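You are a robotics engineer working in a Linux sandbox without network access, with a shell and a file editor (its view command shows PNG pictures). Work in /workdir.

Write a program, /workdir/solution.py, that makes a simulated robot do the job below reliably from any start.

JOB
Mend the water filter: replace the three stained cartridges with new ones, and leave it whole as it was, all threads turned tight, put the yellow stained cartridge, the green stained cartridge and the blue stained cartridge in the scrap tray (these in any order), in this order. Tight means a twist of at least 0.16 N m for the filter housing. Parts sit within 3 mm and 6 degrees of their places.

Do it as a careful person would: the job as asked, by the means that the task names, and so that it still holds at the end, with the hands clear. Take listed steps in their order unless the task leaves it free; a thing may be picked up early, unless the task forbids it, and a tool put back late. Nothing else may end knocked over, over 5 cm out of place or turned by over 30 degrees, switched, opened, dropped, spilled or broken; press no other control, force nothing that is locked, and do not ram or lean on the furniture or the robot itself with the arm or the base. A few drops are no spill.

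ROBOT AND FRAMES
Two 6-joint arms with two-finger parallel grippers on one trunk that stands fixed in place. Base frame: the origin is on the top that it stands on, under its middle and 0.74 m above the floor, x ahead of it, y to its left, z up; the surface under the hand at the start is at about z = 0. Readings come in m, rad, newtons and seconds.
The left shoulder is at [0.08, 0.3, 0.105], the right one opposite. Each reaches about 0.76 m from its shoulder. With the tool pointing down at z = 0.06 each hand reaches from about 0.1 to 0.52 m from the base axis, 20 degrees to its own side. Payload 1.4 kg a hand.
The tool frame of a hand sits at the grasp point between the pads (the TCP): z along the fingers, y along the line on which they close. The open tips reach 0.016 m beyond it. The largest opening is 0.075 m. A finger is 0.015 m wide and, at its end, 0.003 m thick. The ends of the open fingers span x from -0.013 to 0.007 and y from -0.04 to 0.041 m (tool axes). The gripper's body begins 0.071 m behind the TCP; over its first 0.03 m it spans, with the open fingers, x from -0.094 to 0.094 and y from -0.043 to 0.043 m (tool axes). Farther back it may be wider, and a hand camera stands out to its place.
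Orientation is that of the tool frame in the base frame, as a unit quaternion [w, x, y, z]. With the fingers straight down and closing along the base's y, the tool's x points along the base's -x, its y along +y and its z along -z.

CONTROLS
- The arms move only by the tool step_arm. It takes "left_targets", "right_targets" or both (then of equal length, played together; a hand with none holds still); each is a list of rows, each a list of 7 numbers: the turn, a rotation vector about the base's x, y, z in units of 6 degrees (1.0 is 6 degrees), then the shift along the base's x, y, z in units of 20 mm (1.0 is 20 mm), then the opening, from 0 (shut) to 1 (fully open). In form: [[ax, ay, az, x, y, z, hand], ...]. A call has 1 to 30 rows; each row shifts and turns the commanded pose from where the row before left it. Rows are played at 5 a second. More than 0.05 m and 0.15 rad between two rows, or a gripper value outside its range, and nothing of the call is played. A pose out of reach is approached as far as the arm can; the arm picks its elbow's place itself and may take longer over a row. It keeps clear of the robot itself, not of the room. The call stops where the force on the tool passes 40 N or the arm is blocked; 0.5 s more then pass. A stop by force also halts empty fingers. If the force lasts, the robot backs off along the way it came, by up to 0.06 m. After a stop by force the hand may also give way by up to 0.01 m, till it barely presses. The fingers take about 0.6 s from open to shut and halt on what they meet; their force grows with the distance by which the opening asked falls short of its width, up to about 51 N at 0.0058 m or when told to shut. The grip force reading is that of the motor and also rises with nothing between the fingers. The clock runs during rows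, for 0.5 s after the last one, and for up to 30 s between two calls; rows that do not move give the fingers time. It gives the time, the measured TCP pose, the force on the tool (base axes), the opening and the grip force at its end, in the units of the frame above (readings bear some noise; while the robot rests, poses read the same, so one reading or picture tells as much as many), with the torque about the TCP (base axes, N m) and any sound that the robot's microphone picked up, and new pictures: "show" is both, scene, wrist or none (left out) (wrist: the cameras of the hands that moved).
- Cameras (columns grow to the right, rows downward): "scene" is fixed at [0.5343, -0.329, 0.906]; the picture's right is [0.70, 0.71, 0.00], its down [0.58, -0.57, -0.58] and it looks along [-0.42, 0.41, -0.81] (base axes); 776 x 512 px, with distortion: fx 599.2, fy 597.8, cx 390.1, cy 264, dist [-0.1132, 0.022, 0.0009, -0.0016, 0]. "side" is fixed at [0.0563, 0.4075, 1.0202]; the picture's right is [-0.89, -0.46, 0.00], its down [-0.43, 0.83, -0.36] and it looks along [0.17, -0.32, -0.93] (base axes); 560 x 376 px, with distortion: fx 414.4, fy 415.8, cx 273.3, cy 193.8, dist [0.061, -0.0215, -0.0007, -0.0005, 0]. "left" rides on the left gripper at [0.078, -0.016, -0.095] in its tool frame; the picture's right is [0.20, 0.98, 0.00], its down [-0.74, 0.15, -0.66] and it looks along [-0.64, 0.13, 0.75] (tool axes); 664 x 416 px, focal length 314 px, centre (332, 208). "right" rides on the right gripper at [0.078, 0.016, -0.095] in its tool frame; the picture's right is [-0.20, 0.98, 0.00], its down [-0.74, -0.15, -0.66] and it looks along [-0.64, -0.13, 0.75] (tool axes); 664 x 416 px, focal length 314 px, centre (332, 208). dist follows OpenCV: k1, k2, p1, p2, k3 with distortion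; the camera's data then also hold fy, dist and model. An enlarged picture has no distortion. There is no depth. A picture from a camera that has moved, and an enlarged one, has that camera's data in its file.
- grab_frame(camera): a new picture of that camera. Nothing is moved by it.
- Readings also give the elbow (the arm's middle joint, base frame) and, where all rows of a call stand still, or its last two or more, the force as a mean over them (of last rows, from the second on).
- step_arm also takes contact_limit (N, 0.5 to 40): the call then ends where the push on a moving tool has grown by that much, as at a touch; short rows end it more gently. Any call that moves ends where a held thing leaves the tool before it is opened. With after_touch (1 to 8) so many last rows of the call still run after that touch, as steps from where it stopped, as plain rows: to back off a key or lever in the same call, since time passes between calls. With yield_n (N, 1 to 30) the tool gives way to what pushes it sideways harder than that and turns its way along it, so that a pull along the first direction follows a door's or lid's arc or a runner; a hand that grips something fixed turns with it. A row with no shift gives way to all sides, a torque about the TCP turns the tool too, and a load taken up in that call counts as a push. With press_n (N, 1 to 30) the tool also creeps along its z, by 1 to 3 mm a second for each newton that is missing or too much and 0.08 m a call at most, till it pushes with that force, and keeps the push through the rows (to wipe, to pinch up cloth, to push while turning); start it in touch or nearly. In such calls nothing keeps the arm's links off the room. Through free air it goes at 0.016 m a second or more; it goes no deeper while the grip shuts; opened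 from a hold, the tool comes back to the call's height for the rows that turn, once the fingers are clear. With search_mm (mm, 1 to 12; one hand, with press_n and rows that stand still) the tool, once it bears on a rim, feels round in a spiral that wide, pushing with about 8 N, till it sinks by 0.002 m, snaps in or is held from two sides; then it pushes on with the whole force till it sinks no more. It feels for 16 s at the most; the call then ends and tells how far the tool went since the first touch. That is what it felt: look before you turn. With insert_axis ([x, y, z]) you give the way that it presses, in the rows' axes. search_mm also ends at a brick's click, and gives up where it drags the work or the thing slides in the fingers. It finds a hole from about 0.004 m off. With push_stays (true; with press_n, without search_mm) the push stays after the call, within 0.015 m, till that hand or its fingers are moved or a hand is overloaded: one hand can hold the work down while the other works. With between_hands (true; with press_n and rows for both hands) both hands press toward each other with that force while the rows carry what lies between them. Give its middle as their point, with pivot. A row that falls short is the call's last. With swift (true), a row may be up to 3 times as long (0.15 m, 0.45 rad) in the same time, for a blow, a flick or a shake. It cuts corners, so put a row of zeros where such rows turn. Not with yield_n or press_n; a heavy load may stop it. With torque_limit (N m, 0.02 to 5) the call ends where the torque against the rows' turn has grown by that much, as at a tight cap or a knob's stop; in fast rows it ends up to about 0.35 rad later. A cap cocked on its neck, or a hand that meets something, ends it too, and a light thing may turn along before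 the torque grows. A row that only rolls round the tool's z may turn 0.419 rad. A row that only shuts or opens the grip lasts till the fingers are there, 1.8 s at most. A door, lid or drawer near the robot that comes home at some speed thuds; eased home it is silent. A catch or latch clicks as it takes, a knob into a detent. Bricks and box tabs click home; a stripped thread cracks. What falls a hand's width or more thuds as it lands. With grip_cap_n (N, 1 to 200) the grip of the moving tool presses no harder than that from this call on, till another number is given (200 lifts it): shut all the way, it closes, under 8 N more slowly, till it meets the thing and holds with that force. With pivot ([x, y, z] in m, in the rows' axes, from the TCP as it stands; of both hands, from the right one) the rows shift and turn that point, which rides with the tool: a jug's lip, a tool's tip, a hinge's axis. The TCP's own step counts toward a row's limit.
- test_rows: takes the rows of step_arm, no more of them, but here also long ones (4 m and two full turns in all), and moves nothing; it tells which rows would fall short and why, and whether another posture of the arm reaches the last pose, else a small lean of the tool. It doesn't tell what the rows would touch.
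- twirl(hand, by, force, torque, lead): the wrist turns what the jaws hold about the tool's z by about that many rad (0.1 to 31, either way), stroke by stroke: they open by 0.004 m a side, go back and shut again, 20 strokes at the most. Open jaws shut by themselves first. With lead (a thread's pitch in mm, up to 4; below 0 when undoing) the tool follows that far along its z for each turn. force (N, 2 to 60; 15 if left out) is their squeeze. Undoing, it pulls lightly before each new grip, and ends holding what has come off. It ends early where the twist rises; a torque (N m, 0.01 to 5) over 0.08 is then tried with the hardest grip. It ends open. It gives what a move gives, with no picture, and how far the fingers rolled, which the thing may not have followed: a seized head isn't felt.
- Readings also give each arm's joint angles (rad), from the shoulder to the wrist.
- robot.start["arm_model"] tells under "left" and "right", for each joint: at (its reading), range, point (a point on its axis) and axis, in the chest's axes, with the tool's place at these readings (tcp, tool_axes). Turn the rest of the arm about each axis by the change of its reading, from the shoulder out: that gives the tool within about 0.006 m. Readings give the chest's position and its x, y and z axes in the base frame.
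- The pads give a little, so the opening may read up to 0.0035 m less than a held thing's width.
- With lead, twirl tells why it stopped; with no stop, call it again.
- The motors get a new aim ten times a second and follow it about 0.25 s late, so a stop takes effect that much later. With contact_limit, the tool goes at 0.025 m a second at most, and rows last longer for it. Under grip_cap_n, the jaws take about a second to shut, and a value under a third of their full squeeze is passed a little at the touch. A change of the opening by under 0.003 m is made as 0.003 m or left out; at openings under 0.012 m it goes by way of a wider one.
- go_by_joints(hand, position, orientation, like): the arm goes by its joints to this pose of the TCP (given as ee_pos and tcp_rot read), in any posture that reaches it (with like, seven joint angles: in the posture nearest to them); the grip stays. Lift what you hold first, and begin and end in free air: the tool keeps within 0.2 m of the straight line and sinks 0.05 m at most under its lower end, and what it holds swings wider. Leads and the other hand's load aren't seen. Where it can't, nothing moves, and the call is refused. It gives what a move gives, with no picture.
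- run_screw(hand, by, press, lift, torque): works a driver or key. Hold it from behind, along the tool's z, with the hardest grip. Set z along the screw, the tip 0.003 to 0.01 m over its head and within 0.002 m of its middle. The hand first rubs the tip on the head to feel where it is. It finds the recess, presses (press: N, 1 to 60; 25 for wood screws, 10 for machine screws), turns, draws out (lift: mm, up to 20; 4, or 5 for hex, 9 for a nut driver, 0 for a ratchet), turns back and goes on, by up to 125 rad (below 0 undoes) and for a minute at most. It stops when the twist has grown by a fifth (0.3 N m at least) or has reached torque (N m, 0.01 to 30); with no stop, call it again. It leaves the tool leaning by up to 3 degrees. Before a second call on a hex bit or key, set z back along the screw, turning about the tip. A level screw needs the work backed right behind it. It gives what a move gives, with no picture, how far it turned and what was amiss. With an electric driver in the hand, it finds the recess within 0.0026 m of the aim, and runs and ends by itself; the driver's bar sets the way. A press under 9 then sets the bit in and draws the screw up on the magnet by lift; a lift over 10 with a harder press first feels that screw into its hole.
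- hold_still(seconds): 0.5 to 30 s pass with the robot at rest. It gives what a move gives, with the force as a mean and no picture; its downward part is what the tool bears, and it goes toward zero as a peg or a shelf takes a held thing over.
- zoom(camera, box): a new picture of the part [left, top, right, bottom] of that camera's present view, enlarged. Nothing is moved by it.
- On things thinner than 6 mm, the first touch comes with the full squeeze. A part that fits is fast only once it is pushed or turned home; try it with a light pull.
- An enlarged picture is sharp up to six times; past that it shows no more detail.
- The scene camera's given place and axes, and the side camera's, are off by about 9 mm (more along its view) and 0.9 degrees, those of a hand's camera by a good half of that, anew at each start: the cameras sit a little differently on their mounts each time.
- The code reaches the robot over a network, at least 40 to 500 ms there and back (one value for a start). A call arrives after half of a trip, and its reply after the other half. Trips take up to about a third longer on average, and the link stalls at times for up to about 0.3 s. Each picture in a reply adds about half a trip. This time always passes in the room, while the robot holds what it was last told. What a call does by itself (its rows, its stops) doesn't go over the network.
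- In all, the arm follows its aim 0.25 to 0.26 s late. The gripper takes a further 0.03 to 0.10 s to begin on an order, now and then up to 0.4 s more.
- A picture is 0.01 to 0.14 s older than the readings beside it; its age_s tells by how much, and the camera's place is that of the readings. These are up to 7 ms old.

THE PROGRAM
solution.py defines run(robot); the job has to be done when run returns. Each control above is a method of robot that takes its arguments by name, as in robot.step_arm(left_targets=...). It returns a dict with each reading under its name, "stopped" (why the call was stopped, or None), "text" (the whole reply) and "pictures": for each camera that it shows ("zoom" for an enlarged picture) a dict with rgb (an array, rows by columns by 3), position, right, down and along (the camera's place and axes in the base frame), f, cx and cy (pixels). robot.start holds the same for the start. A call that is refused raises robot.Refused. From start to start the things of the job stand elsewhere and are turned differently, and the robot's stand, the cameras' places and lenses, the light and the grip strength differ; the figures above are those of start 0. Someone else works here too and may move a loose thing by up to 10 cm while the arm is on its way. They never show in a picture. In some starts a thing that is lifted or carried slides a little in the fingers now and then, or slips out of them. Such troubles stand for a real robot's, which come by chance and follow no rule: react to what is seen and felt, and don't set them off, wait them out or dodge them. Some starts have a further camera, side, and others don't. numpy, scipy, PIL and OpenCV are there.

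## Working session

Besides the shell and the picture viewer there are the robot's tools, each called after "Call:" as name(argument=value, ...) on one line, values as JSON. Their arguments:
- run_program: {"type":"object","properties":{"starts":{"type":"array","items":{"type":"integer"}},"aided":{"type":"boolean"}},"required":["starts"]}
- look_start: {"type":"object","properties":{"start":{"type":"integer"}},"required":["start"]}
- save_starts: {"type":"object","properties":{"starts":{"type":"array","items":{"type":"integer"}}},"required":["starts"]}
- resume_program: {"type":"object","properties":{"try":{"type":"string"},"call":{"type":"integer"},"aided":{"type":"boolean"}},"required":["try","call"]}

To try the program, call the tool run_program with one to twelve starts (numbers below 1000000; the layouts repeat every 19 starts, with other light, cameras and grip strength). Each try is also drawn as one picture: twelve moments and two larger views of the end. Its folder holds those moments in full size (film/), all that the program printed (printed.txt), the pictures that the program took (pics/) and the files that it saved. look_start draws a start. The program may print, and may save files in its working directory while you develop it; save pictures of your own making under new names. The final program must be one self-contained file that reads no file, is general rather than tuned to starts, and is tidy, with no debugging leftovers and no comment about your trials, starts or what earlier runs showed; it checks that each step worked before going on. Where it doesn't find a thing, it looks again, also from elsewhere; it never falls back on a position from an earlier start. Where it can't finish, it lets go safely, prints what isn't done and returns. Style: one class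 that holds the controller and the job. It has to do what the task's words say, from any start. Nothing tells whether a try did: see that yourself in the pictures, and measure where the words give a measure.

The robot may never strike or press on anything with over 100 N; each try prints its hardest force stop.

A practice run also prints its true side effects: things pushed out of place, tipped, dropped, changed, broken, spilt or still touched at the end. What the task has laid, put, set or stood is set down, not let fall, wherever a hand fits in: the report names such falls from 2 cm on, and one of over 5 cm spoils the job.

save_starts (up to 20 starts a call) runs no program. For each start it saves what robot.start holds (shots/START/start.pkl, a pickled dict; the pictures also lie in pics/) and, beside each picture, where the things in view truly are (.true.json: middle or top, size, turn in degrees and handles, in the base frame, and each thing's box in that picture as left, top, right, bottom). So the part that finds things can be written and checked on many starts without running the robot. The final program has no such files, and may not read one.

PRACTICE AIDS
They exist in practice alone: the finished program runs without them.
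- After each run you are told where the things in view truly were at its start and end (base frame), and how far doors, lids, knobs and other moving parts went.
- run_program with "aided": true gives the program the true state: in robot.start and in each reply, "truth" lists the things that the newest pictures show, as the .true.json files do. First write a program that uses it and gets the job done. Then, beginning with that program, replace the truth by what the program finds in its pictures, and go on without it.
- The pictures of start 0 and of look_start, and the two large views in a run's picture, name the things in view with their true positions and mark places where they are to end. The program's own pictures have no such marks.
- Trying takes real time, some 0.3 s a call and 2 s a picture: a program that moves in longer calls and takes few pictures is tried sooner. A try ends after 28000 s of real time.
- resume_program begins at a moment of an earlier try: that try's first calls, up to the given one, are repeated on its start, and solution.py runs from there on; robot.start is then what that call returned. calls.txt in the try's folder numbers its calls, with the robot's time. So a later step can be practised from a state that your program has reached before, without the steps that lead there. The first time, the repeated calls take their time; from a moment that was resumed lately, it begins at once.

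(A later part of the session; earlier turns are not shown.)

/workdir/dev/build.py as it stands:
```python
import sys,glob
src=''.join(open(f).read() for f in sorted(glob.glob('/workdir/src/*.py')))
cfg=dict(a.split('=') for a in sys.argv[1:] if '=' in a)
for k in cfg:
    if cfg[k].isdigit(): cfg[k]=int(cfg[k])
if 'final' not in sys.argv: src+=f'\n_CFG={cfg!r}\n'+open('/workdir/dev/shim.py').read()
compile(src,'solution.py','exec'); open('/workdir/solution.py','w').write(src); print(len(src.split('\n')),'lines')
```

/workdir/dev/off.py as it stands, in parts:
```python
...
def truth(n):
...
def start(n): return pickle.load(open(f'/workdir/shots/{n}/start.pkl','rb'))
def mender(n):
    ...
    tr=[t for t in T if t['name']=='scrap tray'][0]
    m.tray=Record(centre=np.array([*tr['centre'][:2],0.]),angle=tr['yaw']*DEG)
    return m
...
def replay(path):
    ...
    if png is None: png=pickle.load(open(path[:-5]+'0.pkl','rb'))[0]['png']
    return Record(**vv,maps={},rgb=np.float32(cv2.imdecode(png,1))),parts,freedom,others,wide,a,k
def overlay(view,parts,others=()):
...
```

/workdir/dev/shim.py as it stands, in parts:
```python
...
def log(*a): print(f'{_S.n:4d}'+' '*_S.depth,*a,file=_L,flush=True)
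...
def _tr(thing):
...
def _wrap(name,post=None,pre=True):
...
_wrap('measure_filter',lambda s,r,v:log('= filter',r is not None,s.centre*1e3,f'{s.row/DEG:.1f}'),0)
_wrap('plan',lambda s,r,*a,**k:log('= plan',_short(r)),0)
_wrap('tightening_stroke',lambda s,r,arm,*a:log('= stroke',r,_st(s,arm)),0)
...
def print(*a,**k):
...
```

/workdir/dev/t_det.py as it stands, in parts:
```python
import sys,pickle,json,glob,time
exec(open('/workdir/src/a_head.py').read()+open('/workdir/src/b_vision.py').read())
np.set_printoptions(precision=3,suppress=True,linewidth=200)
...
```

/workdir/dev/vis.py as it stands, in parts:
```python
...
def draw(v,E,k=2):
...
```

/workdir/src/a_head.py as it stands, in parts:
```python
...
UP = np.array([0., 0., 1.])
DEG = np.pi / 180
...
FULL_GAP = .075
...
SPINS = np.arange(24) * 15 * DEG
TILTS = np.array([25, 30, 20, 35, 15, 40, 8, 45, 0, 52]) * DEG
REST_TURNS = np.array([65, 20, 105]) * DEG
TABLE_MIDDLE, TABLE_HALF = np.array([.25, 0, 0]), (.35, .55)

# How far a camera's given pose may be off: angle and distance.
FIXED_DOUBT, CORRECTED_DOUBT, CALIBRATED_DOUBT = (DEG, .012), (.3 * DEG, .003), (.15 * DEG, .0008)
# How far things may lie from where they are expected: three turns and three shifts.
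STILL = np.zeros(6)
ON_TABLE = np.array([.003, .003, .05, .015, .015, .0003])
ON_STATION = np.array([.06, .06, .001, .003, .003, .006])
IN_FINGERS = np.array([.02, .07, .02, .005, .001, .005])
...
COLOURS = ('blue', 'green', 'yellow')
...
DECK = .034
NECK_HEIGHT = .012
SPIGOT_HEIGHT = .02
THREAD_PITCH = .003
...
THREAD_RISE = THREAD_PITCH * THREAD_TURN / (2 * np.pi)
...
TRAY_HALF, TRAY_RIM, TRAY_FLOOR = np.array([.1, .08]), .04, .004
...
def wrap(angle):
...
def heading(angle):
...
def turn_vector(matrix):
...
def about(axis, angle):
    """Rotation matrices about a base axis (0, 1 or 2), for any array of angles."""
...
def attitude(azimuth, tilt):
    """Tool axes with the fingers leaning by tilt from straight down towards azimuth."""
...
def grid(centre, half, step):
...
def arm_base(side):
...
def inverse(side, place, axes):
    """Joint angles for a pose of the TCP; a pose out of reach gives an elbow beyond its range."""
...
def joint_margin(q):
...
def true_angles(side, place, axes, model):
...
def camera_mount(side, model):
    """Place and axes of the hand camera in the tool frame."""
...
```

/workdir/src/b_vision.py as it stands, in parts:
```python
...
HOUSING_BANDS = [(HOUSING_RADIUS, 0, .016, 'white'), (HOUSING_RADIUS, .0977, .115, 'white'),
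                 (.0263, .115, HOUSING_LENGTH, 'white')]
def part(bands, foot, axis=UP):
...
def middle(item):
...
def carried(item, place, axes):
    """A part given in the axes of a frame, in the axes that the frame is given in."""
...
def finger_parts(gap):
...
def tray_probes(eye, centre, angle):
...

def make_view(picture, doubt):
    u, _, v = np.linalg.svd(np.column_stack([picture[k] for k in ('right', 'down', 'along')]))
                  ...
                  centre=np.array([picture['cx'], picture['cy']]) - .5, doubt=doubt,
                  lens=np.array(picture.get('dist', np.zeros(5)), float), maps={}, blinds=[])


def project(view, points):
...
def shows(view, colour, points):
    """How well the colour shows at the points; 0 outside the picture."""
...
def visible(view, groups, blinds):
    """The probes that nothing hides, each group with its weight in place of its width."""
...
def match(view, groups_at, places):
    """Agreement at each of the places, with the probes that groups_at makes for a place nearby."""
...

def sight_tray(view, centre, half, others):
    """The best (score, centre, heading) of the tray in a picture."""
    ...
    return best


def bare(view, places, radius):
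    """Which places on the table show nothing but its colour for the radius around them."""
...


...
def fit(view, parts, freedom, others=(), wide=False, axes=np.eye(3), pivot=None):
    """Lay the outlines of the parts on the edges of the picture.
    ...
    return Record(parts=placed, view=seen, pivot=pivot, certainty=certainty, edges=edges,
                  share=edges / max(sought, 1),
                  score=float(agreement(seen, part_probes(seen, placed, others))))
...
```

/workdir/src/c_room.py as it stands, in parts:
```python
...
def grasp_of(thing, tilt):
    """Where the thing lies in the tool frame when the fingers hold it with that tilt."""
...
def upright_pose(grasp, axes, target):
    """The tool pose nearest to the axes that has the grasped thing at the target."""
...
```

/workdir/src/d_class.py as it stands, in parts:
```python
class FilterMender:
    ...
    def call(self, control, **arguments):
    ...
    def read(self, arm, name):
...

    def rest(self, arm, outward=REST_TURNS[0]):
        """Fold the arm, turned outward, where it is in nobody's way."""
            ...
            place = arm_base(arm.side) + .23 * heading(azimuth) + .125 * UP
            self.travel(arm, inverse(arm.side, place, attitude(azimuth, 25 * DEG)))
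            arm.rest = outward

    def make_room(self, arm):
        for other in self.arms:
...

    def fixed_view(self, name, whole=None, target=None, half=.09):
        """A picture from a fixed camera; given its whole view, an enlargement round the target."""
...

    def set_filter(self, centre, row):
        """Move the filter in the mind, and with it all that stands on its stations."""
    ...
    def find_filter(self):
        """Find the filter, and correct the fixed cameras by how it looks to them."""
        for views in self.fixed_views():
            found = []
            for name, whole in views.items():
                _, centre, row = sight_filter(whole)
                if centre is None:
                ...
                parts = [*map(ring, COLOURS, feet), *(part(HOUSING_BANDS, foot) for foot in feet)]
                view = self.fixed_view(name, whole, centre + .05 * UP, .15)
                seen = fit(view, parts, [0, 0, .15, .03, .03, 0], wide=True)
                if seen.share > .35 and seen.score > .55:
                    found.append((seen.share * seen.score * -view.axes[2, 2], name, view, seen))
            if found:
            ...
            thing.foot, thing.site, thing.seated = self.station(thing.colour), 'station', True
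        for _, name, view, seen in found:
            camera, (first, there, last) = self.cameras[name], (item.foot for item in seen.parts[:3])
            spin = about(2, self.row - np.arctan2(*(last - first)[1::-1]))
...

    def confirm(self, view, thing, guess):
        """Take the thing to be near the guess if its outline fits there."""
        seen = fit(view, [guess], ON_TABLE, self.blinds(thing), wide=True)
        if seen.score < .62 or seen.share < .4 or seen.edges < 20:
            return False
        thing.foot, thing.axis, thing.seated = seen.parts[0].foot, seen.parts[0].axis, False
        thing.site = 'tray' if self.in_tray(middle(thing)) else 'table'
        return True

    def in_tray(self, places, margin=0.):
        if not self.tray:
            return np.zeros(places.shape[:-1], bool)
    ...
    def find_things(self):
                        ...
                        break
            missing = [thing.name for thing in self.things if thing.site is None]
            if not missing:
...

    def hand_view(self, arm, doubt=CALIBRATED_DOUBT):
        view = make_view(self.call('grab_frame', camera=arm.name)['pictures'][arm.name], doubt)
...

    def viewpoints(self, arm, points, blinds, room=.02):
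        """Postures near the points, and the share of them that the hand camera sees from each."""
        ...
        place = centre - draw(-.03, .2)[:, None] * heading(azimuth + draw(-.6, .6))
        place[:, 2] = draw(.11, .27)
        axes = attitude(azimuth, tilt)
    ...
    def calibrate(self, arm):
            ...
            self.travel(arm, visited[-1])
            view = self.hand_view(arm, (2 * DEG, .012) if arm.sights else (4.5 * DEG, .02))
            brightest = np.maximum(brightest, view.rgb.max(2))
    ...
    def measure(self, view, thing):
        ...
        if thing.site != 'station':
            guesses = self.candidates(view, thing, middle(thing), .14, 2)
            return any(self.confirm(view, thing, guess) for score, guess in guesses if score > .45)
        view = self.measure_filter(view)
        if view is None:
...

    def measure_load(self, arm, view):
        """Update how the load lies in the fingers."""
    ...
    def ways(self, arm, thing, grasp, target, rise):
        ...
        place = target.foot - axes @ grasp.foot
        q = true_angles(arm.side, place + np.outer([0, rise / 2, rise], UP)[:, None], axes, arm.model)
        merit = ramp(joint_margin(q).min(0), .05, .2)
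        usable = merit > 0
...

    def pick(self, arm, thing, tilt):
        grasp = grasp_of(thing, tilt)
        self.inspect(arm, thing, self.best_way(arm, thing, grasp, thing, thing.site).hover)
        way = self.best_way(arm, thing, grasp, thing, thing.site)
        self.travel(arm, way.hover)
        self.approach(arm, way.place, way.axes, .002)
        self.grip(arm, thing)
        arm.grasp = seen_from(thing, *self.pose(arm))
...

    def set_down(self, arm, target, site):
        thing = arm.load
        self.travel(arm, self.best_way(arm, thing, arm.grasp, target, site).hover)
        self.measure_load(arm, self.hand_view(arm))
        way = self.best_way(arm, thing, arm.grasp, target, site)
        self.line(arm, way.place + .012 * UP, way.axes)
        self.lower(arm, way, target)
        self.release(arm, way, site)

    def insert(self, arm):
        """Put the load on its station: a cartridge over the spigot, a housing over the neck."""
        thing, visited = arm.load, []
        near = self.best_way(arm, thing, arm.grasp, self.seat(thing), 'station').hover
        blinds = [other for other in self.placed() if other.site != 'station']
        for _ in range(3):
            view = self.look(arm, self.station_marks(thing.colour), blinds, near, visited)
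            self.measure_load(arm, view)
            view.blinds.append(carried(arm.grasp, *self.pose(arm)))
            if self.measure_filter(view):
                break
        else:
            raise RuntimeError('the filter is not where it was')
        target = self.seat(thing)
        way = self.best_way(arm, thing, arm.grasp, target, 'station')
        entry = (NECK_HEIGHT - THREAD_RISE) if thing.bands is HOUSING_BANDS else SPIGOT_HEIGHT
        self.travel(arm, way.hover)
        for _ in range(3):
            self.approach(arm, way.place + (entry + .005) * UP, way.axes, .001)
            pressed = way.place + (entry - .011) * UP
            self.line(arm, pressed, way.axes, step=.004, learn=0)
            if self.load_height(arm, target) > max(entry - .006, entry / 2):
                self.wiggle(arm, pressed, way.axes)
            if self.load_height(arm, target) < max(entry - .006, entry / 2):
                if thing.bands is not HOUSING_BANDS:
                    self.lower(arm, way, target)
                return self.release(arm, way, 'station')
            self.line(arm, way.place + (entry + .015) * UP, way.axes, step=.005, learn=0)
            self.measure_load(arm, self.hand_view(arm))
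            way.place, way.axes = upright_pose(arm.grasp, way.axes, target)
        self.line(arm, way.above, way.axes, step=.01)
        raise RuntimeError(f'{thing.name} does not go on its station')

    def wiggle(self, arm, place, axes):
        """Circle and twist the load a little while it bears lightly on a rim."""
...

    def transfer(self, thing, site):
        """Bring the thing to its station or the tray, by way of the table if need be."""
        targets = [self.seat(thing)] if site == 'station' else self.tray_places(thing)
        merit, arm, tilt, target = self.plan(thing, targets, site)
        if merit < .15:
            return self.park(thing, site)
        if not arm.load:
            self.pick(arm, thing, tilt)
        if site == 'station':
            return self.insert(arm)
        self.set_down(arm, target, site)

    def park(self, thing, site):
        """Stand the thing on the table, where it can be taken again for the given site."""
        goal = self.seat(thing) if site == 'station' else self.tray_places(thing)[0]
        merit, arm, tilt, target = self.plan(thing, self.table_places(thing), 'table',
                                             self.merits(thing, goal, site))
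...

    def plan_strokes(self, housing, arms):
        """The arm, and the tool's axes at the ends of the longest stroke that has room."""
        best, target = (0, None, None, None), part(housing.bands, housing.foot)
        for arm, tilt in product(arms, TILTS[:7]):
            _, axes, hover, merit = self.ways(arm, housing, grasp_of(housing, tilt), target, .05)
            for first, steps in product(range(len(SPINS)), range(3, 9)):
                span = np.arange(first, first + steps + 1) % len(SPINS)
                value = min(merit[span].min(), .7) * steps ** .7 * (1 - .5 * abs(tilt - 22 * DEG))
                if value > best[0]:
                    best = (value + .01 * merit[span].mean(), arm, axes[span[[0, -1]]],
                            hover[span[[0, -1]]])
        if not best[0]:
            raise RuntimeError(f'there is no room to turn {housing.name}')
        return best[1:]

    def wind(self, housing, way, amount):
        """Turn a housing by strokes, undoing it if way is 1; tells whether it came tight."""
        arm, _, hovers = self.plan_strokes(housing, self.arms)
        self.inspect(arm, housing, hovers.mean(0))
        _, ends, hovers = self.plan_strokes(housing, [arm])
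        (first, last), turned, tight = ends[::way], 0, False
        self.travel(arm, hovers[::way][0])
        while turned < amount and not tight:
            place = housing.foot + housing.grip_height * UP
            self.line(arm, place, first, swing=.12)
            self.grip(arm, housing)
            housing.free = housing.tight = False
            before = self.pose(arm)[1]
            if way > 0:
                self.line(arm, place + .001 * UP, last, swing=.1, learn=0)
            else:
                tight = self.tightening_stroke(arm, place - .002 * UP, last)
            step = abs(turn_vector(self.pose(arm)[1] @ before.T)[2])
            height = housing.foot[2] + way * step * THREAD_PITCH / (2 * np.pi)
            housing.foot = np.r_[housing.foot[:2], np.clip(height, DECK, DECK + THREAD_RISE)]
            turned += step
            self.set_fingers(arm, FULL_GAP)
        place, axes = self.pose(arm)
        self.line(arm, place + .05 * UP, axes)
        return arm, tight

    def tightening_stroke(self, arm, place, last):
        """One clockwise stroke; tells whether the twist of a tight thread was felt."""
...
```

```bash
cd /workdir && cp -r src /tmp/src_v1 && python - <<'E'
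p='src/d_class.py'; s=open(p).read()
def rep(a,b,cnt=1):
    global s
    assert s.count(a)>=1,a
    s=s.replace(a,b) if cnt==0 else s.replace(a,b,cnt)
def between(a,b,new):
    global s
    i=s.index(a); j=s.index(b,i); s=s[:i]+new+s[j:]

# ---- surveys
between("    def fixed_view(self, name, whole=None","    def set_filter(", '''    def fixed_view(self, name, **zoom):
        reply = self.call('zoom' if zoom else 'grab_frame', camera=name, **zoom)
        camera = self.cameras[name]
        view = make_view(reply['pictures']['zoom' if zoom else name], camera.doubt, name)
        view.eye, view.axes = camera.turn @ view.eye + camera.shift, camera.turn @ view.axes
        return view

    def enlarged(self, view, target, half):
        """The part of a fixed camera's view round the target; a hand camera is near enough."""
        if view.name not in self.cameras:
            return view
        size = np.array(view.rgb.shape[1::-1])
        reach = half * view.focal[0] / np.linalg.norm(target - view.eye) * size / size[1]
        reach = np.minimum(reach, size / 2 - 1)
        centre = np.clip(project(view, target), reach, size - reach)
        return self.fixed_view(view.name, box=[int(x) for x in (*centre - reach, *centre + reach)])

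    def survey(self):
        """Lists of views of the table: by the fixed cameras past the arms, then by the hands."""
        for outward in REST_TURNS:
            for arm in self.arms:
                self.rest(arm, outward)
            yield [self.fixed_view(name) for name in self.cameras]
        for arm in self.arms:
            self.make_room(arm)
            for outward in SWEEP_TURNS:
                self.rest(arm, outward, .17, 15 * DEG)
                yield [self.hand_view(arm)]

''')
between("    def rest(self, arm, outward","    def make_room(", '''    def rest(self, arm, outward=REST_TURNS[0], reach=.23, tilt=25 * DEG):
        """Fold the arm above everything; turned outward, it is in nobody's way."""
        if arm.rest != outward:
            azimuth = arm.side * outward
            place = arm_base(arm.side) + reach * heading(azimuth) + .125 * UP
            self.travel(arm, inverse(arm.side, place, attitude(azimuth, tilt)))
            arm.rest = outward

''')
rep("""        for views in self.fixed_views():
            found = []
            for name, whole in views.items():
""","""        for views in self.survey():
            found = []
            for whole in views:
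""")
rep("view = self.fixed_view(name, whole, centre + .05 * UP, .15)","view = self.enlarged(whole, centre + .05 * UP, .15)")
rep("found.append((seen.share * seen.score * -view.axes[2, 2], name, view, seen))","found.append((seen.share * seen.score * -view.axes[2, 2], view.name, view, seen))")
rep("""        for _, name, view, seen in found:
            camera, (first""","""        for _, name, view, seen in (sight for sight in found if sight[1] in self.cameras):
            camera, (first""")
rep("""        for views in self.fixed_views():
            score, centre, angle = max((sight_tray(view, TABLE_MIDDLE, TABLE_HALF, self.blinds())
                                        for view in views.values()), key=lambda found: found[0])
""","""        for views in self.survey():
            score, centre, angle = max((sight_tray(view, self.blinds()) for view in views),
                                       key=lambda found: found[0])
""")
between("    def confirm(self, view","    def in_tray(", '''    def confirm(self, view, thing, guess):
        """Take the thing to be near the guess if its outline fits there."""
        for wide in (False, True):
            seen = fit(view, [guess], ON_TABLE, self.blinds(thing), wide)
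            if seen.score > .62 and seen.share > .45 and seen.edges > 25:
                thing.foot, thing.axis, thing.seated = seen.parts[0].foot, seen.parts[0].axis, False
                thing.site = 'tray' if self.in_tray(middle(thing)) else 'table'
                return True
        return False

''')
between("        for views in self.fixed_views():\n            for thing in (thing","            missing =", '''        for views in self.survey():
            for thing in (thing for thing in self.things if thing.site is None):
                guesses = [(score, view, guess) for view in views for score, guess
                           in self.candidates(view, thing, TABLE_MIDDLE, TABLE_HALF, 2)]
                for score, view, guess in sorted(guesses, key=lambda found: -found[0])[:3]:
                    if score > .45 and self.confirm(self.enlarged(view, middle(guess), .09),
                                                    thing, guess):
                        break
''')
between("    def hand_view(self","    def viewpoints(", '''    def hand_view(self, arm):
        """A picture from the hand, placed by the arm's model; a load is measured in it too."""
        picture = self.call('grab_frame', camera=arm.name)['pictures'][arm.name]
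        view = make_view(picture, HAND_DOUBTS[(len(arm.sights) + 4) // 5], arm.name)
        (place, axes), (eye, optics) = self.pose(arm), camera_mount(arm.side, arm.model)
        view.eye, view.axes = place + axes @ eye, axes @ optics
        fingers = finger_parts(self.read(arm, 'finger_gap'))
        view.blinds = [carried(item, place, axes) for item in fingers]
        if arm.load:
            self.measure_load(arm, view)
            view.blinds.append(carried(arm.grasp, place, axes))
        return view

''')
rep("view = self.hand_view(arm, (2 * DEG, .012) if arm.sights else (4.5 * DEG, .02))","view = self.hand_view(arm)")
rep("place[:, 2] = draw(.11, .27)","place[:, 2] = draw(.14, .27)")
rep("""            guesses = self.candidates(view, thing, middle(thing), .14, 2)
            return any(self.confirm(view, thing, guess) for score, guess in guesses if score > .45)
""","""            return self.confirm(view, thing, thing) or any(
                self.confirm(view, thing, guess) for score, guess
                in self.candidates(view, thing, middle(thing), .14, 3) if score > .45)
""")
rep('''    def measure_load(self, arm, view):''','''    def check(self, arm, thing):
        """A last look from just above a thing; gives the small shift that it shows."""
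        seen = fit(self.hand_view(arm), [thing], NEARBY, self.blinds(thing))
        if seen.sought > 40 and seen.share < .35:
            raise RuntimeError(f'{thing.name} has been moved')
        before = thing.foot
        if seen.edges > 30:
            thing.foot = seen.parts[0].foot
        return thing.foot - before

    def measure_tray(self, view):
        """Update the tray's place; if it has gone, it has to be found again with all it holds."""
        score, centre, angle = sight_tray(view, self.blinds(), self.tray)
        if score < .6:
            self.tray = None
            for thing in (thing for thing in self.things if thing.site == 'tray'):
                thing.site = None
            raise RuntimeError('the scrap tray has been moved')
        self.tray = Record(centre=centre, angle=angle)

    def measure_load(self, arm, view):''')
rep('''        q = true_angles(arm.side, place + np.outer([0, rise / 2, rise], UP)[:, None], axes, arm.model)
''','''        heights = np.outer([0, rise / 2, rise], UP)[:, None]
        q = true_angles(arm.side, place + heights, axes, arm.model)
''')
between("    def pick(self, arm","        self.grip(arm, thing)", '''    def pick(self, arm, thing, tilt):
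        grasp = grasp_of(thing, tilt)
        self.inspect(arm, thing, self.best_way(arm, thing, grasp, thing, thing.site).hover)
        way = self.best_way(arm, thing, grasp, thing, thing.site)
        self.travel(arm, true_angles(arm.side, way.place + .055 * UP, way.axes, arm.model))
        self.approach(arm, way.place + self.check(arm, thing), way.axes, .002)
''')
between("    def set_down(self","    def wiggle(", '''    def set_down(self, arm, target, site):
        thing = arm.load
        self.travel(arm, self.best_way(arm, thing, arm.grasp, target, site).hover)
        view = self.hand_view(arm)
        if site == 'tray':
            self.measure_tray(view)
        way = self.best_way(arm, thing, arm.grasp, target, site)
        self.line(arm, way.place + .012 * UP, way.axes)
        self.lower(arm, way, target)
        self.release(arm, way, site)

    def line_up(self, arm, way, height):
        """Bring the load to that height over its seat, by what the hand camera shows of both."""
        for _ in range(4):
            self.approach(arm, way.place + height * UP, way.axes, .0012)
            self.measure_filter(self.hand_view(arm))
            target, load = self.seat(arm.load), carried(arm.grasp, *self.pose(arm))
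            way.place, way.axes = upright_pose(arm.grasp, way.axes, target)
            if np.hypot(*(load.foot - target.foot)[:2]) < .0013 and load.axis[2] > np.cos(2 * DEG):
                break
        return target

    def insert(self, arm):
        """Put the load on its station: a cartridge over the spigot, a housing over the neck."""
        thing, visited = arm.load, []
        near = self.best_way(arm, thing, arm.grasp, self.seat(thing), 'station').hover
        blinds = [other for other in self.placed() if other.site != 'station']
        points = self.station_marks(thing.colour)
        if not any(self.measure_filter(self.look(arm, points, blinds, near, visited))
                   for _ in range(3)):
            raise RuntimeError('the filter is not where it was')
        way = self.best_way(arm, thing, arm.grasp, self.seat(thing), 'station')
        entry = (NECK_HEIGHT - THREAD_RISE) if thing.bands is HOUSING_BANDS else SPIGOT_HEIGHT
        self.travel(arm, way.hover)
        for _ in range(3):
            target = self.line_up(arm, way, entry + .005)
            pressed = way.place + (entry - .011) * UP
            self.line(arm, pressed, way.axes, step=.004, learn=0)
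            if self.load_height(arm, target) > max(entry - .006, entry / 2):
                self.wiggle(arm, pressed, way.axes)
            if self.load_height(arm, target) < max(entry - .006, entry / 2):
                if thing.bands is not HOUSING_BANDS:
                    self.lower(arm, way, target)
                return self.release(arm, way, 'station')
            self.line(arm, way.place + (entry + .015) * UP, way.axes, step=.005, learn=0)
        self.line(arm, way.above, way.axes, step=.01)
        raise RuntimeError(f'{thing.name} does not go on its station')

''')
between("    def transfer(self","    def park(", '''    def transfer(self, thing, site):
        """Bring the thing to its station or the tray, by way of the table if need be."""
        targets = [self.seat(thing)] if site == 'station' else self.tray_places(thing)
        merit, arm, tilt, target = self.plan(thing, targets, site)
        if merit < .15:
            return self.park(thing, site)
        if not arm.load:
            self.pick(arm, thing, tilt)
        if site == 'station':
            return self.insert(arm)
        rim = self.tray.centre + grid(TRAY_RIM * UP, TRAY_HALF, .04) @ about(2, -self.tray.angle)
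        near, before = self.best_way(arm, thing, arm.grasp, target, site).hover, self.tray.centre
        self.measure_tray(self.look(arm, rim, self.placed(), near, []))
        self.set_down(arm, part(thing.bands, target.foot + self.tray.centre - before), site)

''')
between("    def plan_strokes(","    def tightening_stroke(", '''    def plan_strokes(self, housing, arms):
        """The longest stroke that has room: the arm, the axes at its ends, and the way in."""
        best, target = Record(value=0), part(housing.bands, housing.foot)
        for arm, tilt in product(arms, TILTS[:7]):
            grasp = grasp_of(housing, tilt)
            _, axes, _, merit = self.ways(arm, housing, grasp, target, 0)
            _, _, hover, access = self.ways(arm, housing, grasp, target, .045)
            for first, steps in product(range(len(SPINS)), range(3, 10)):
                span = np.arange(first, first + steps + 1) % len(SPINS)
                entry = span[access[span].argmax()]
                value = (min(merit[span].min(), 1.5 * access[entry], .5) * steps ** .7
                         * (1 - .5 * abs(tilt - 20 * DEG)) * (1 + .1 * merit[span].mean()))
                if value > best.value:
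                    best = Record(value=value, arm=arm, ends=axes[span[[0, -1]]],
                                  entry=axes[entry], hover=hover[entry])
        if not best.value:
            raise RuntimeError(f'there is no room to turn {housing.name}')
        return best

    def wind(self, housing, way, amount):
        """Turn a housing by strokes, undoing it if way is 1; tells whether it came tight."""
        strokes = self.plan_strokes(housing, self.arms)
        arm, turned, tight = strokes.arm, 0, False
        self.inspect(arm, housing, strokes.hover)
        strokes = self.plan_strokes(housing, [arm])
        first, last = strokes.ends[::way]
        self.travel(arm, strokes.hover)
        self.check(arm, housing)
        self.line(arm, housing.foot + housing.grip_height * UP, strokes.entry)
        while turned < amount and not tight:
            place = housing.foot + housing.grip_height * UP
            self.line(arm, place, first, swing=.11)
            self.grip(arm, housing)
            housing.free = housing.tight = False
            before = self.pose(arm)[1]
            if way > 0:
                self.line(arm, place + .001 * UP, last, swing=.1, learn=0)
            else:
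                tight = self.tightening_stroke(arm, place - .002 * UP, last)
            step = abs(turn_vector(self.pose(arm)[1] @ before.T)[2])
            height = housing.foot[2] + way * step * THREAD_PITCH / (2 * np.pi)
            housing.foot = np.r_[housing.foot[:2], np.clip(height, DECK, DECK + THREAD_RISE)]
            turned += step
            self.set_fingers(arm, FULL_GAP)
        self.line(arm, place, strokes.entry, swing=.11)
        self.line(arm, place + .04 * UP, strokes.entry)
        return arm, tight

''')
open(p,'w').write(s)

p='src/b_vision.py'; s=open(p).read()
rep("def make_view(picture, doubt):","def make_view(picture, doubt, name):")
rep("lens=np.array(picture.get('dist', np.zeros(5)), float), maps={}, blinds=[])","lens=np.array(picture.get('dist', np.zeros(5)), float),\n                  name=name, maps={}, blinds=[])")
between("def sight_tray(","def bare(", '''def sight_tray(view, others, expected=None):
    """The best (score, centre, heading) of the tray: anywhere, or near where it is expected."""
    def scan(centre, half, step, angles, cost):
        centres = grid(centre, half, step)
        best = (0, centre, angles[0])
        for angle in angles:
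            scores = match(view, lambda at: visible(view, tray_probes(view.eye, at, angle), others),
                           centres)
            scores -= cost * (np.linalg.norm(centres - centre, axis=1)
                              + .1 * abs(angle - angles.mean()))
            if scores.max() > best[0]:
                best = (scores.max(), centres[scores.argmax()], angle)
        return best

    centre, angle = ((expected.centre, expected.angle) if expected
                     else scan(TABLE_MIDDLE, TABLE_HALF, .012, SPINS[:12], 0)[1:])
    return scan(centre, .021, .003, angle + np.arange(-9, 10, 3) * DEG, 2 * bool(expected))


''')
rep("share=edges / max(sought, 1),","sought=sought, share=edges / max(sought, 1),")
open(p,'w').write(s)

p='src/a_head.py'; s=open(p).read()
rep("REST_TURNS = np.array([65, 20, 105]) * DEG\n","REST_TURNS = np.array([65, 20, 105]) * DEG\nSWEEP_TURNS = np.array([50, 0, -40, -80]) * DEG\n")
rep("FIXED_DOUBT, CORRECTED_DOUBT, CALIBRATED_DOUBT = (DEG, .012), (.3 * DEG, .003), (.15 * DEG, .0008)\n",
"FIXED_DOUBT, CORRECTED_DOUBT = (DEG, .012), (.3 * DEG, .003)\nHAND_DOUBTS = (4.5 * DEG, .02), (2 * DEG, .012), (.15 * DEG, .0008)\n")
rep("ON_STATION =","NEARBY = np.array([0, 0, 0, .003, .003, 0])\nON_STATION =")
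open(p,'w').write(s)
E
cat > /tmp/t3.py <<'E'
exec(open('/workdir/dev/off.py').read())
for n in range(19):
    m=mender(n); line=f'{n:2d}'
    for c in COLOURS:
        t0=time.time(); b=m.plan_strokes(m.housings[c],m.arms)
        line+=f' | {c[0]} {b.arm.name[0]} {np.linalg.norm(turn_vector(b.ends[0]@b.ends[1].T))/DEG:3.0f} tilt {np.arccos(-b.entry[2,2])/DEG:2.0f} v{b.value:.2f}'
    st=start(n)
    for cam in m.cameras:
        t0=time.time(); sc,c,a=sight_tray(make_view(st['pictures'][cam],FIXED_DOUBT,cam),m.blinds()); line+=f' T{sc:.2f} {np.linalg.norm(c-m.tray.centre)*1e3:.0f} {wrap(2*(a-m.tray.angle))/2/DEG:.0f} {time.time()-t0:.1f}s'
    print(line)
for arm in m.arms:
  for o in SWEEP_TURNS:
    az=arm.side*o; q=inverse(arm.side,arm_base(arm.side)+.17*heading(az)+.125*UP,attitude(az,15*DEG)); print(q,joint_margin(q),m.clearance(arm,q[None]))
E
python /tmp/t3.py
```

```text
 0 | b l  75 tilt 20 v1.63 | g l 135 tilt 20 v2.46 | y l 135 tilt 20 v2.46 T0.87 14 -90 5.6s T0.89 8 -90 6.4s
 1 | b l  60 tilt 25 v1.34 | g l 135 tilt 25 v2.35 | y l 135 tilt 20 v2.46 T0.87 20 -87 7.5s T0.99 20 -90 7.9s
 2 | b l  60 tilt 25 v1.34 | g l 135 tilt 25 v2.35 | y l 135 tilt 20 v2.46 T0.92 92 -90 7.9s T1.00 21 -90 7.3s
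 3 | b l  75 tilt 25 v1.56 | g l 135 tilt 20 v2.46 | y l 135 tilt 20 v2.46 T1.00 24 87 7.1s T0.95 7 -87 7.9s
 4 | b l  75 tilt 25 v1.56 | g l 135 tilt 20 v2.46 | y l 135 tilt 20 v2.46 T0.98 55 -87 7.0s T0.98 13 -87 6.6s
 5 | b l  60 tilt 25 v1.34 | g l 135 tilt 25 v2.35 | y l 135 tilt 20 v2.46 T0.94 16 -90 8.1s T0.92 5 -90 8.2s
 6 | b l  60 tilt 25 v1.34 | g l 135 tilt 25 v2.35 | y l 135 tilt 20 v2.46 T1.00 17 -90 16.2s T1.00 16 -90 11.2s
 7 | b l  75 tilt 25 v1.56 | g l 135 tilt 20 v2.46 | y l 135 tilt 20 v2.46 T0.58 50 54 8.8s T0.72 14 87 12.3s
 8 | b r  60 tilt 20 v1.39 | g r 120 tilt 20 v2.25 | y l 135 tilt 20 v2.46 T1.00 18 -90 11.7s T0.99 15 -90 8.7s
 9 | b l  60 tilt 25 v1.34 | g l 135 tilt 25 v2.35 | y l 135 tilt 20 v2.46 T0.97 113 -90 8.1s T0.85 6 84 10.4s
10 | b r  60 tilt 20 v1.39 | g r 135 tilt 20 v2.46 | y l 135 tilt 20 v2.46 T0.76 23 78 12.2s T1.00 6 -90 13.1s
11 | b l  60 tilt 25 v1.34 | g l 135 tilt 25 v2.35 | y l 135 tilt 20 v2.46 T0.85 30 -87 14.2s T0.78 17 -87 8.7s
12 | b l  75 tilt 25 v1.56 | g l 135 tilt 20 v2.46 | y l 135 tilt 20 v2.46 T1.00 19 -90 7.8s T1.00 15 -90 6.7s
13 | b r  60 tilt 20 v1.39 | g r 120 tilt 20 v2.25 | y l 135 tilt 20 v2.46 T1.00 13 -90 6.8s T0.97 8 87 8.1s
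14 | b r 105 tilt  8 v1.84 | g r 135 tilt 20 v2.46 | y l 135 tilt 20 v2.46 T0.91 18 -90 6.6s T0.83 10 -90 6.7s
15 | b l  60 tilt 25 v1.34 | g l 135 tilt 25 v2.35 | y l 135 tilt 20 v2.46 T1.00 22 -90 5.8s T0.86 28 -3 7.3s
16 | b r  60 tilt 20 v1.39 | g r 135 tilt 20 v2.46 | y l 135 tilt 20 v2.46 T1.00 20 87 6.7s T0.93 27 -90 8.2s
17 | b l  60 tilt 25 v1.34 | g l 135 tilt 25 v2.35 | y l 135 tilt 20 v2.46 T0.87 20 87 8.0s T1.00 21 -90 7.4s
18 | b l  90 tilt 20 v1.85 | g l 135 tilt 20 v2.42 | y l 135 tilt 20 v2.46 T0.96 11 -90 7.3s T0.63 10 -90 7.3s
[-0.87 -0.35  1.66  1.57  1.57 -0.  ] -0.03195846803638336 [0.05]
[-0.   -0.35  1.66  1.57  1.57  0.  ] -0.03195846803638358 [0.05]
[ 0.7  -0.35  1.66  1.57  1.57  0.  ] -0.03195846803638358 [0.05]
[ 1.4  -0.35  1.66  1.57  1.57  0.  ] -0.03195846803638358 [0.05]
[-0.87 -0.35  1.66  1.57  1.57 -0.  ] -0.03195846803638336 [0.05]
[ 0.   -0.35  1.66  1.57  1.57 -0.  ] -0.03195846803638358 [0.05]
[ 0.7  -0.35  1.66  1.57  1.57  0.  ] -0.03195846803638358 [0.05]
[ 1.4  -0.35  1.66  1.57  1.57  0.  ] -0.03195846803638358 [0.05]
```

```bash
cd /workdir && python - <<'E'
p='src/b_vision.py'; s=open(p).read()
a="""        centres = grid(centre, half, step)
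        best = (0, centre, angles[0])
        for angle in angles:
"""
b="""        centres, best = grid(centre, half, step), (0, centre, angles[0])
        if not cost:
            centres = centres[shows(view, 'red', centres + TRAY_RIM * UP) > .3]
        for angle in angles if len(centres) else ():
"""
assert a in s; s=s.replace(a,b); open(p,'w').write(s)
p='src/d_class.py'; s=open(p).read()
s=s.replace("self.rest(arm, outward, .17, 15 * DEG)","self.rest(arm, outward, .19)").replace("reach=.23, tilt=25 * DEG):","reach=.23):").replace("inverse(arm.side, place, attitude(azimuth, tilt)))\n            arm.rest","inverse(arm.side, place, attitude(azimuth, 25 * DEG)))\n            arm.rest")
open(p,'w').write(s)
p='dev/off.py'; s=open(p).read(); s=s.replace("angle=tr['yaw']*DEG","angle=(tr['yaw']+90)*DEG").replace("return Record(**vv,maps","vv.setdefault('name','left'); return Record(**vv,maps"); open(p,'w').write(s)
p='dev/shim.py'; s=open(p).read()
s=s.replace("_wrap('plan',","_wrap('check',lambda s,r,arm,t:log('= check',r*1e3,_tr(t)),0)\n_wrap('measure_tray',lambda s,r,v:log('= tray',s.tray.centre*1e3,f'{s.tray.angle/DEG:.0f}',[t['centre'] for t in _S.truth.get('scrap tray',[])]),0)\n_wrap('line_up',lambda s,r,arm,*a:log('= lined up',(carried(arm.grasp,*s.pose(arm)).foot-r.foot)*1e3),0)\n_wrap('plan',")
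open(p,'w').write(s)
E
python dev/build.py resume=/workdir/runs/019_start0/cp/130.pkl; sed -n 155,163p runs/019_start0/calls.txt
```

```text
1719 lines
155 312.4 s grab_frame
156 314.3 s zoom
157 314.7 s zoom
158 315.0 s zoom
159 318.5 s step_arm
160 321.7 s step_arm
161 321.9 s grab_frame
162 322.1 s grab_frame
163 323.9 s zoom
```

```bash
cd /workdir && sed -n '1,3p;126,134p' runs/019_start0/calls.txt
```

```text
1 0.8 s go_by_joints
2 3.1 s step_arm
3 3.9 s go_by_joints
126 258.1 s step_arm
127 259.6 s step_arm
128 262.0 s step_arm
129 263.2 s step_arm
130 264.9 s step_arm
131 265.0 s grab_frame
132 265.2 s grab_frame
133 268.2 s step_arm
134 268.4 s grab_frame
```

Call:
resume_program(try="019_start0", call=130, aided=true)

```text
start 0: the program ran to its end; ended at 1215 s after 477 calls; force stops 0; side effects: filter yellow spent is still touched; picture: runs/020_start0/film.png
truly, at the start (base frame, m): filter cartridge middle [0.19, -0.15, 0.048], turned 37.0 degrees; filter cartridge middle [0.292, -0.246, 0.048], turned 110.0 degrees; filter cartridge middle [0.126, -0.02, 0.048], turned 104.0 degrees; filter housing middle [0.345, 0.187, 0.093], turned -90.0 degrees; filter housing middle [0.345, 0.092, 0.093], turned -90.0 degrees; filter housing middle [0.345, -0.003, 0.093], turned -90.0 degrees; stained cartridge middle [0.345, 0.187, 0.082], turned -90.0 degrees; stained cartridge middle [0.345, 0.092, 0.082], turned -90.0 degrees; stained cartridge middle [0.345, -0.003, 0.082], turned -90.0 degrees; filter scrap top [0.295, 0.365, 0.004], turned -90.0 degrees; leaflet middle [0.542, 0.257, 0.133], turned -94.0 degrees; scrap tray middle [0.295, 0.365, 0.02], turned -90.0 degrees; filter base middle [0.345, 0.065, 0.085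], turned -90.0 degrees; swivel spout middle [0.345, -0.563, 0.052], turned 0.0 degrees; limiter ring middle [0.205, -0.485, 0.005], turned -90.0 degrees; spout rest middle [0.345, -0.563, 0.023], turned 0.0 degrees
truly, at the end (base frame, m): filter cartridge middle [0.19, -0.15, 0.048], turned 37.0 degrees; filter cartridge middle [0.345, 0.092, 0.082], turned 161.0 degrees; filter cartridge middle [0.345, -0.003, 0.082], turned -160.0 degrees; filter housing middle [0.198, 0.153, 0.059], turned 128.0 degrees; filter housing middle [0.345, 0.092, 0.093], turned 143.0 degrees; filter housing middle [0.345, -0.003, 0.093], turned 91.0 degrees; stained cartridge middle [0.145, 0.514, 0.212], turned 16.0 degrees; stained cartridge middle [0.123, 0.057, 0.048], turned -123.0 degrees; stained cartridge middle [0.225, 0.005, 0.048], turned -63.0 degrees; filter scrap top [0.295, 0.365, 0.004], turned -90.0 degrees; limiter ring middle [0.205, -0.485, 0.005], turned -90.0 degrees; glide ring middle [0.205, -0.575, 0.004], turned -90.0 degrees; swivel spout middle [0.345, -0.563, 0.052], turned 0.0 degrees; foot ring middle [0.205, -0.675, 0.006], turned -90.0 degrees; spout rest middle [0.345, -0.563, 0.023], turned 0.0 degrees; scrap tray middle [0.295, 0.365, 0.02], turned -90.0 degrees
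Setback: the yellow stained cartridge does not come down.
Setback: the yellow stained cartridge does not come down.
Setback: the yellow stained cartridge does not come down.
Setback: the yellow stained cartridge does not come down.
Setback: the yellow stained cartridge does not come down.
Setback: the yellow stained cartridge does not come down.
Setback: the yellow stained cartridge does not come down.
Setback: the yellow stained cartridge does not come down.
Setback: the yellow stained cartridge does not come down.
Setback: the yellow stained cartridge does not come down.
Setback: the yellow stained cartridge does not come down.
Setback: the yellow stained cartridge does not come down.
Setback: the yellow stained cartridge does not come down.
```

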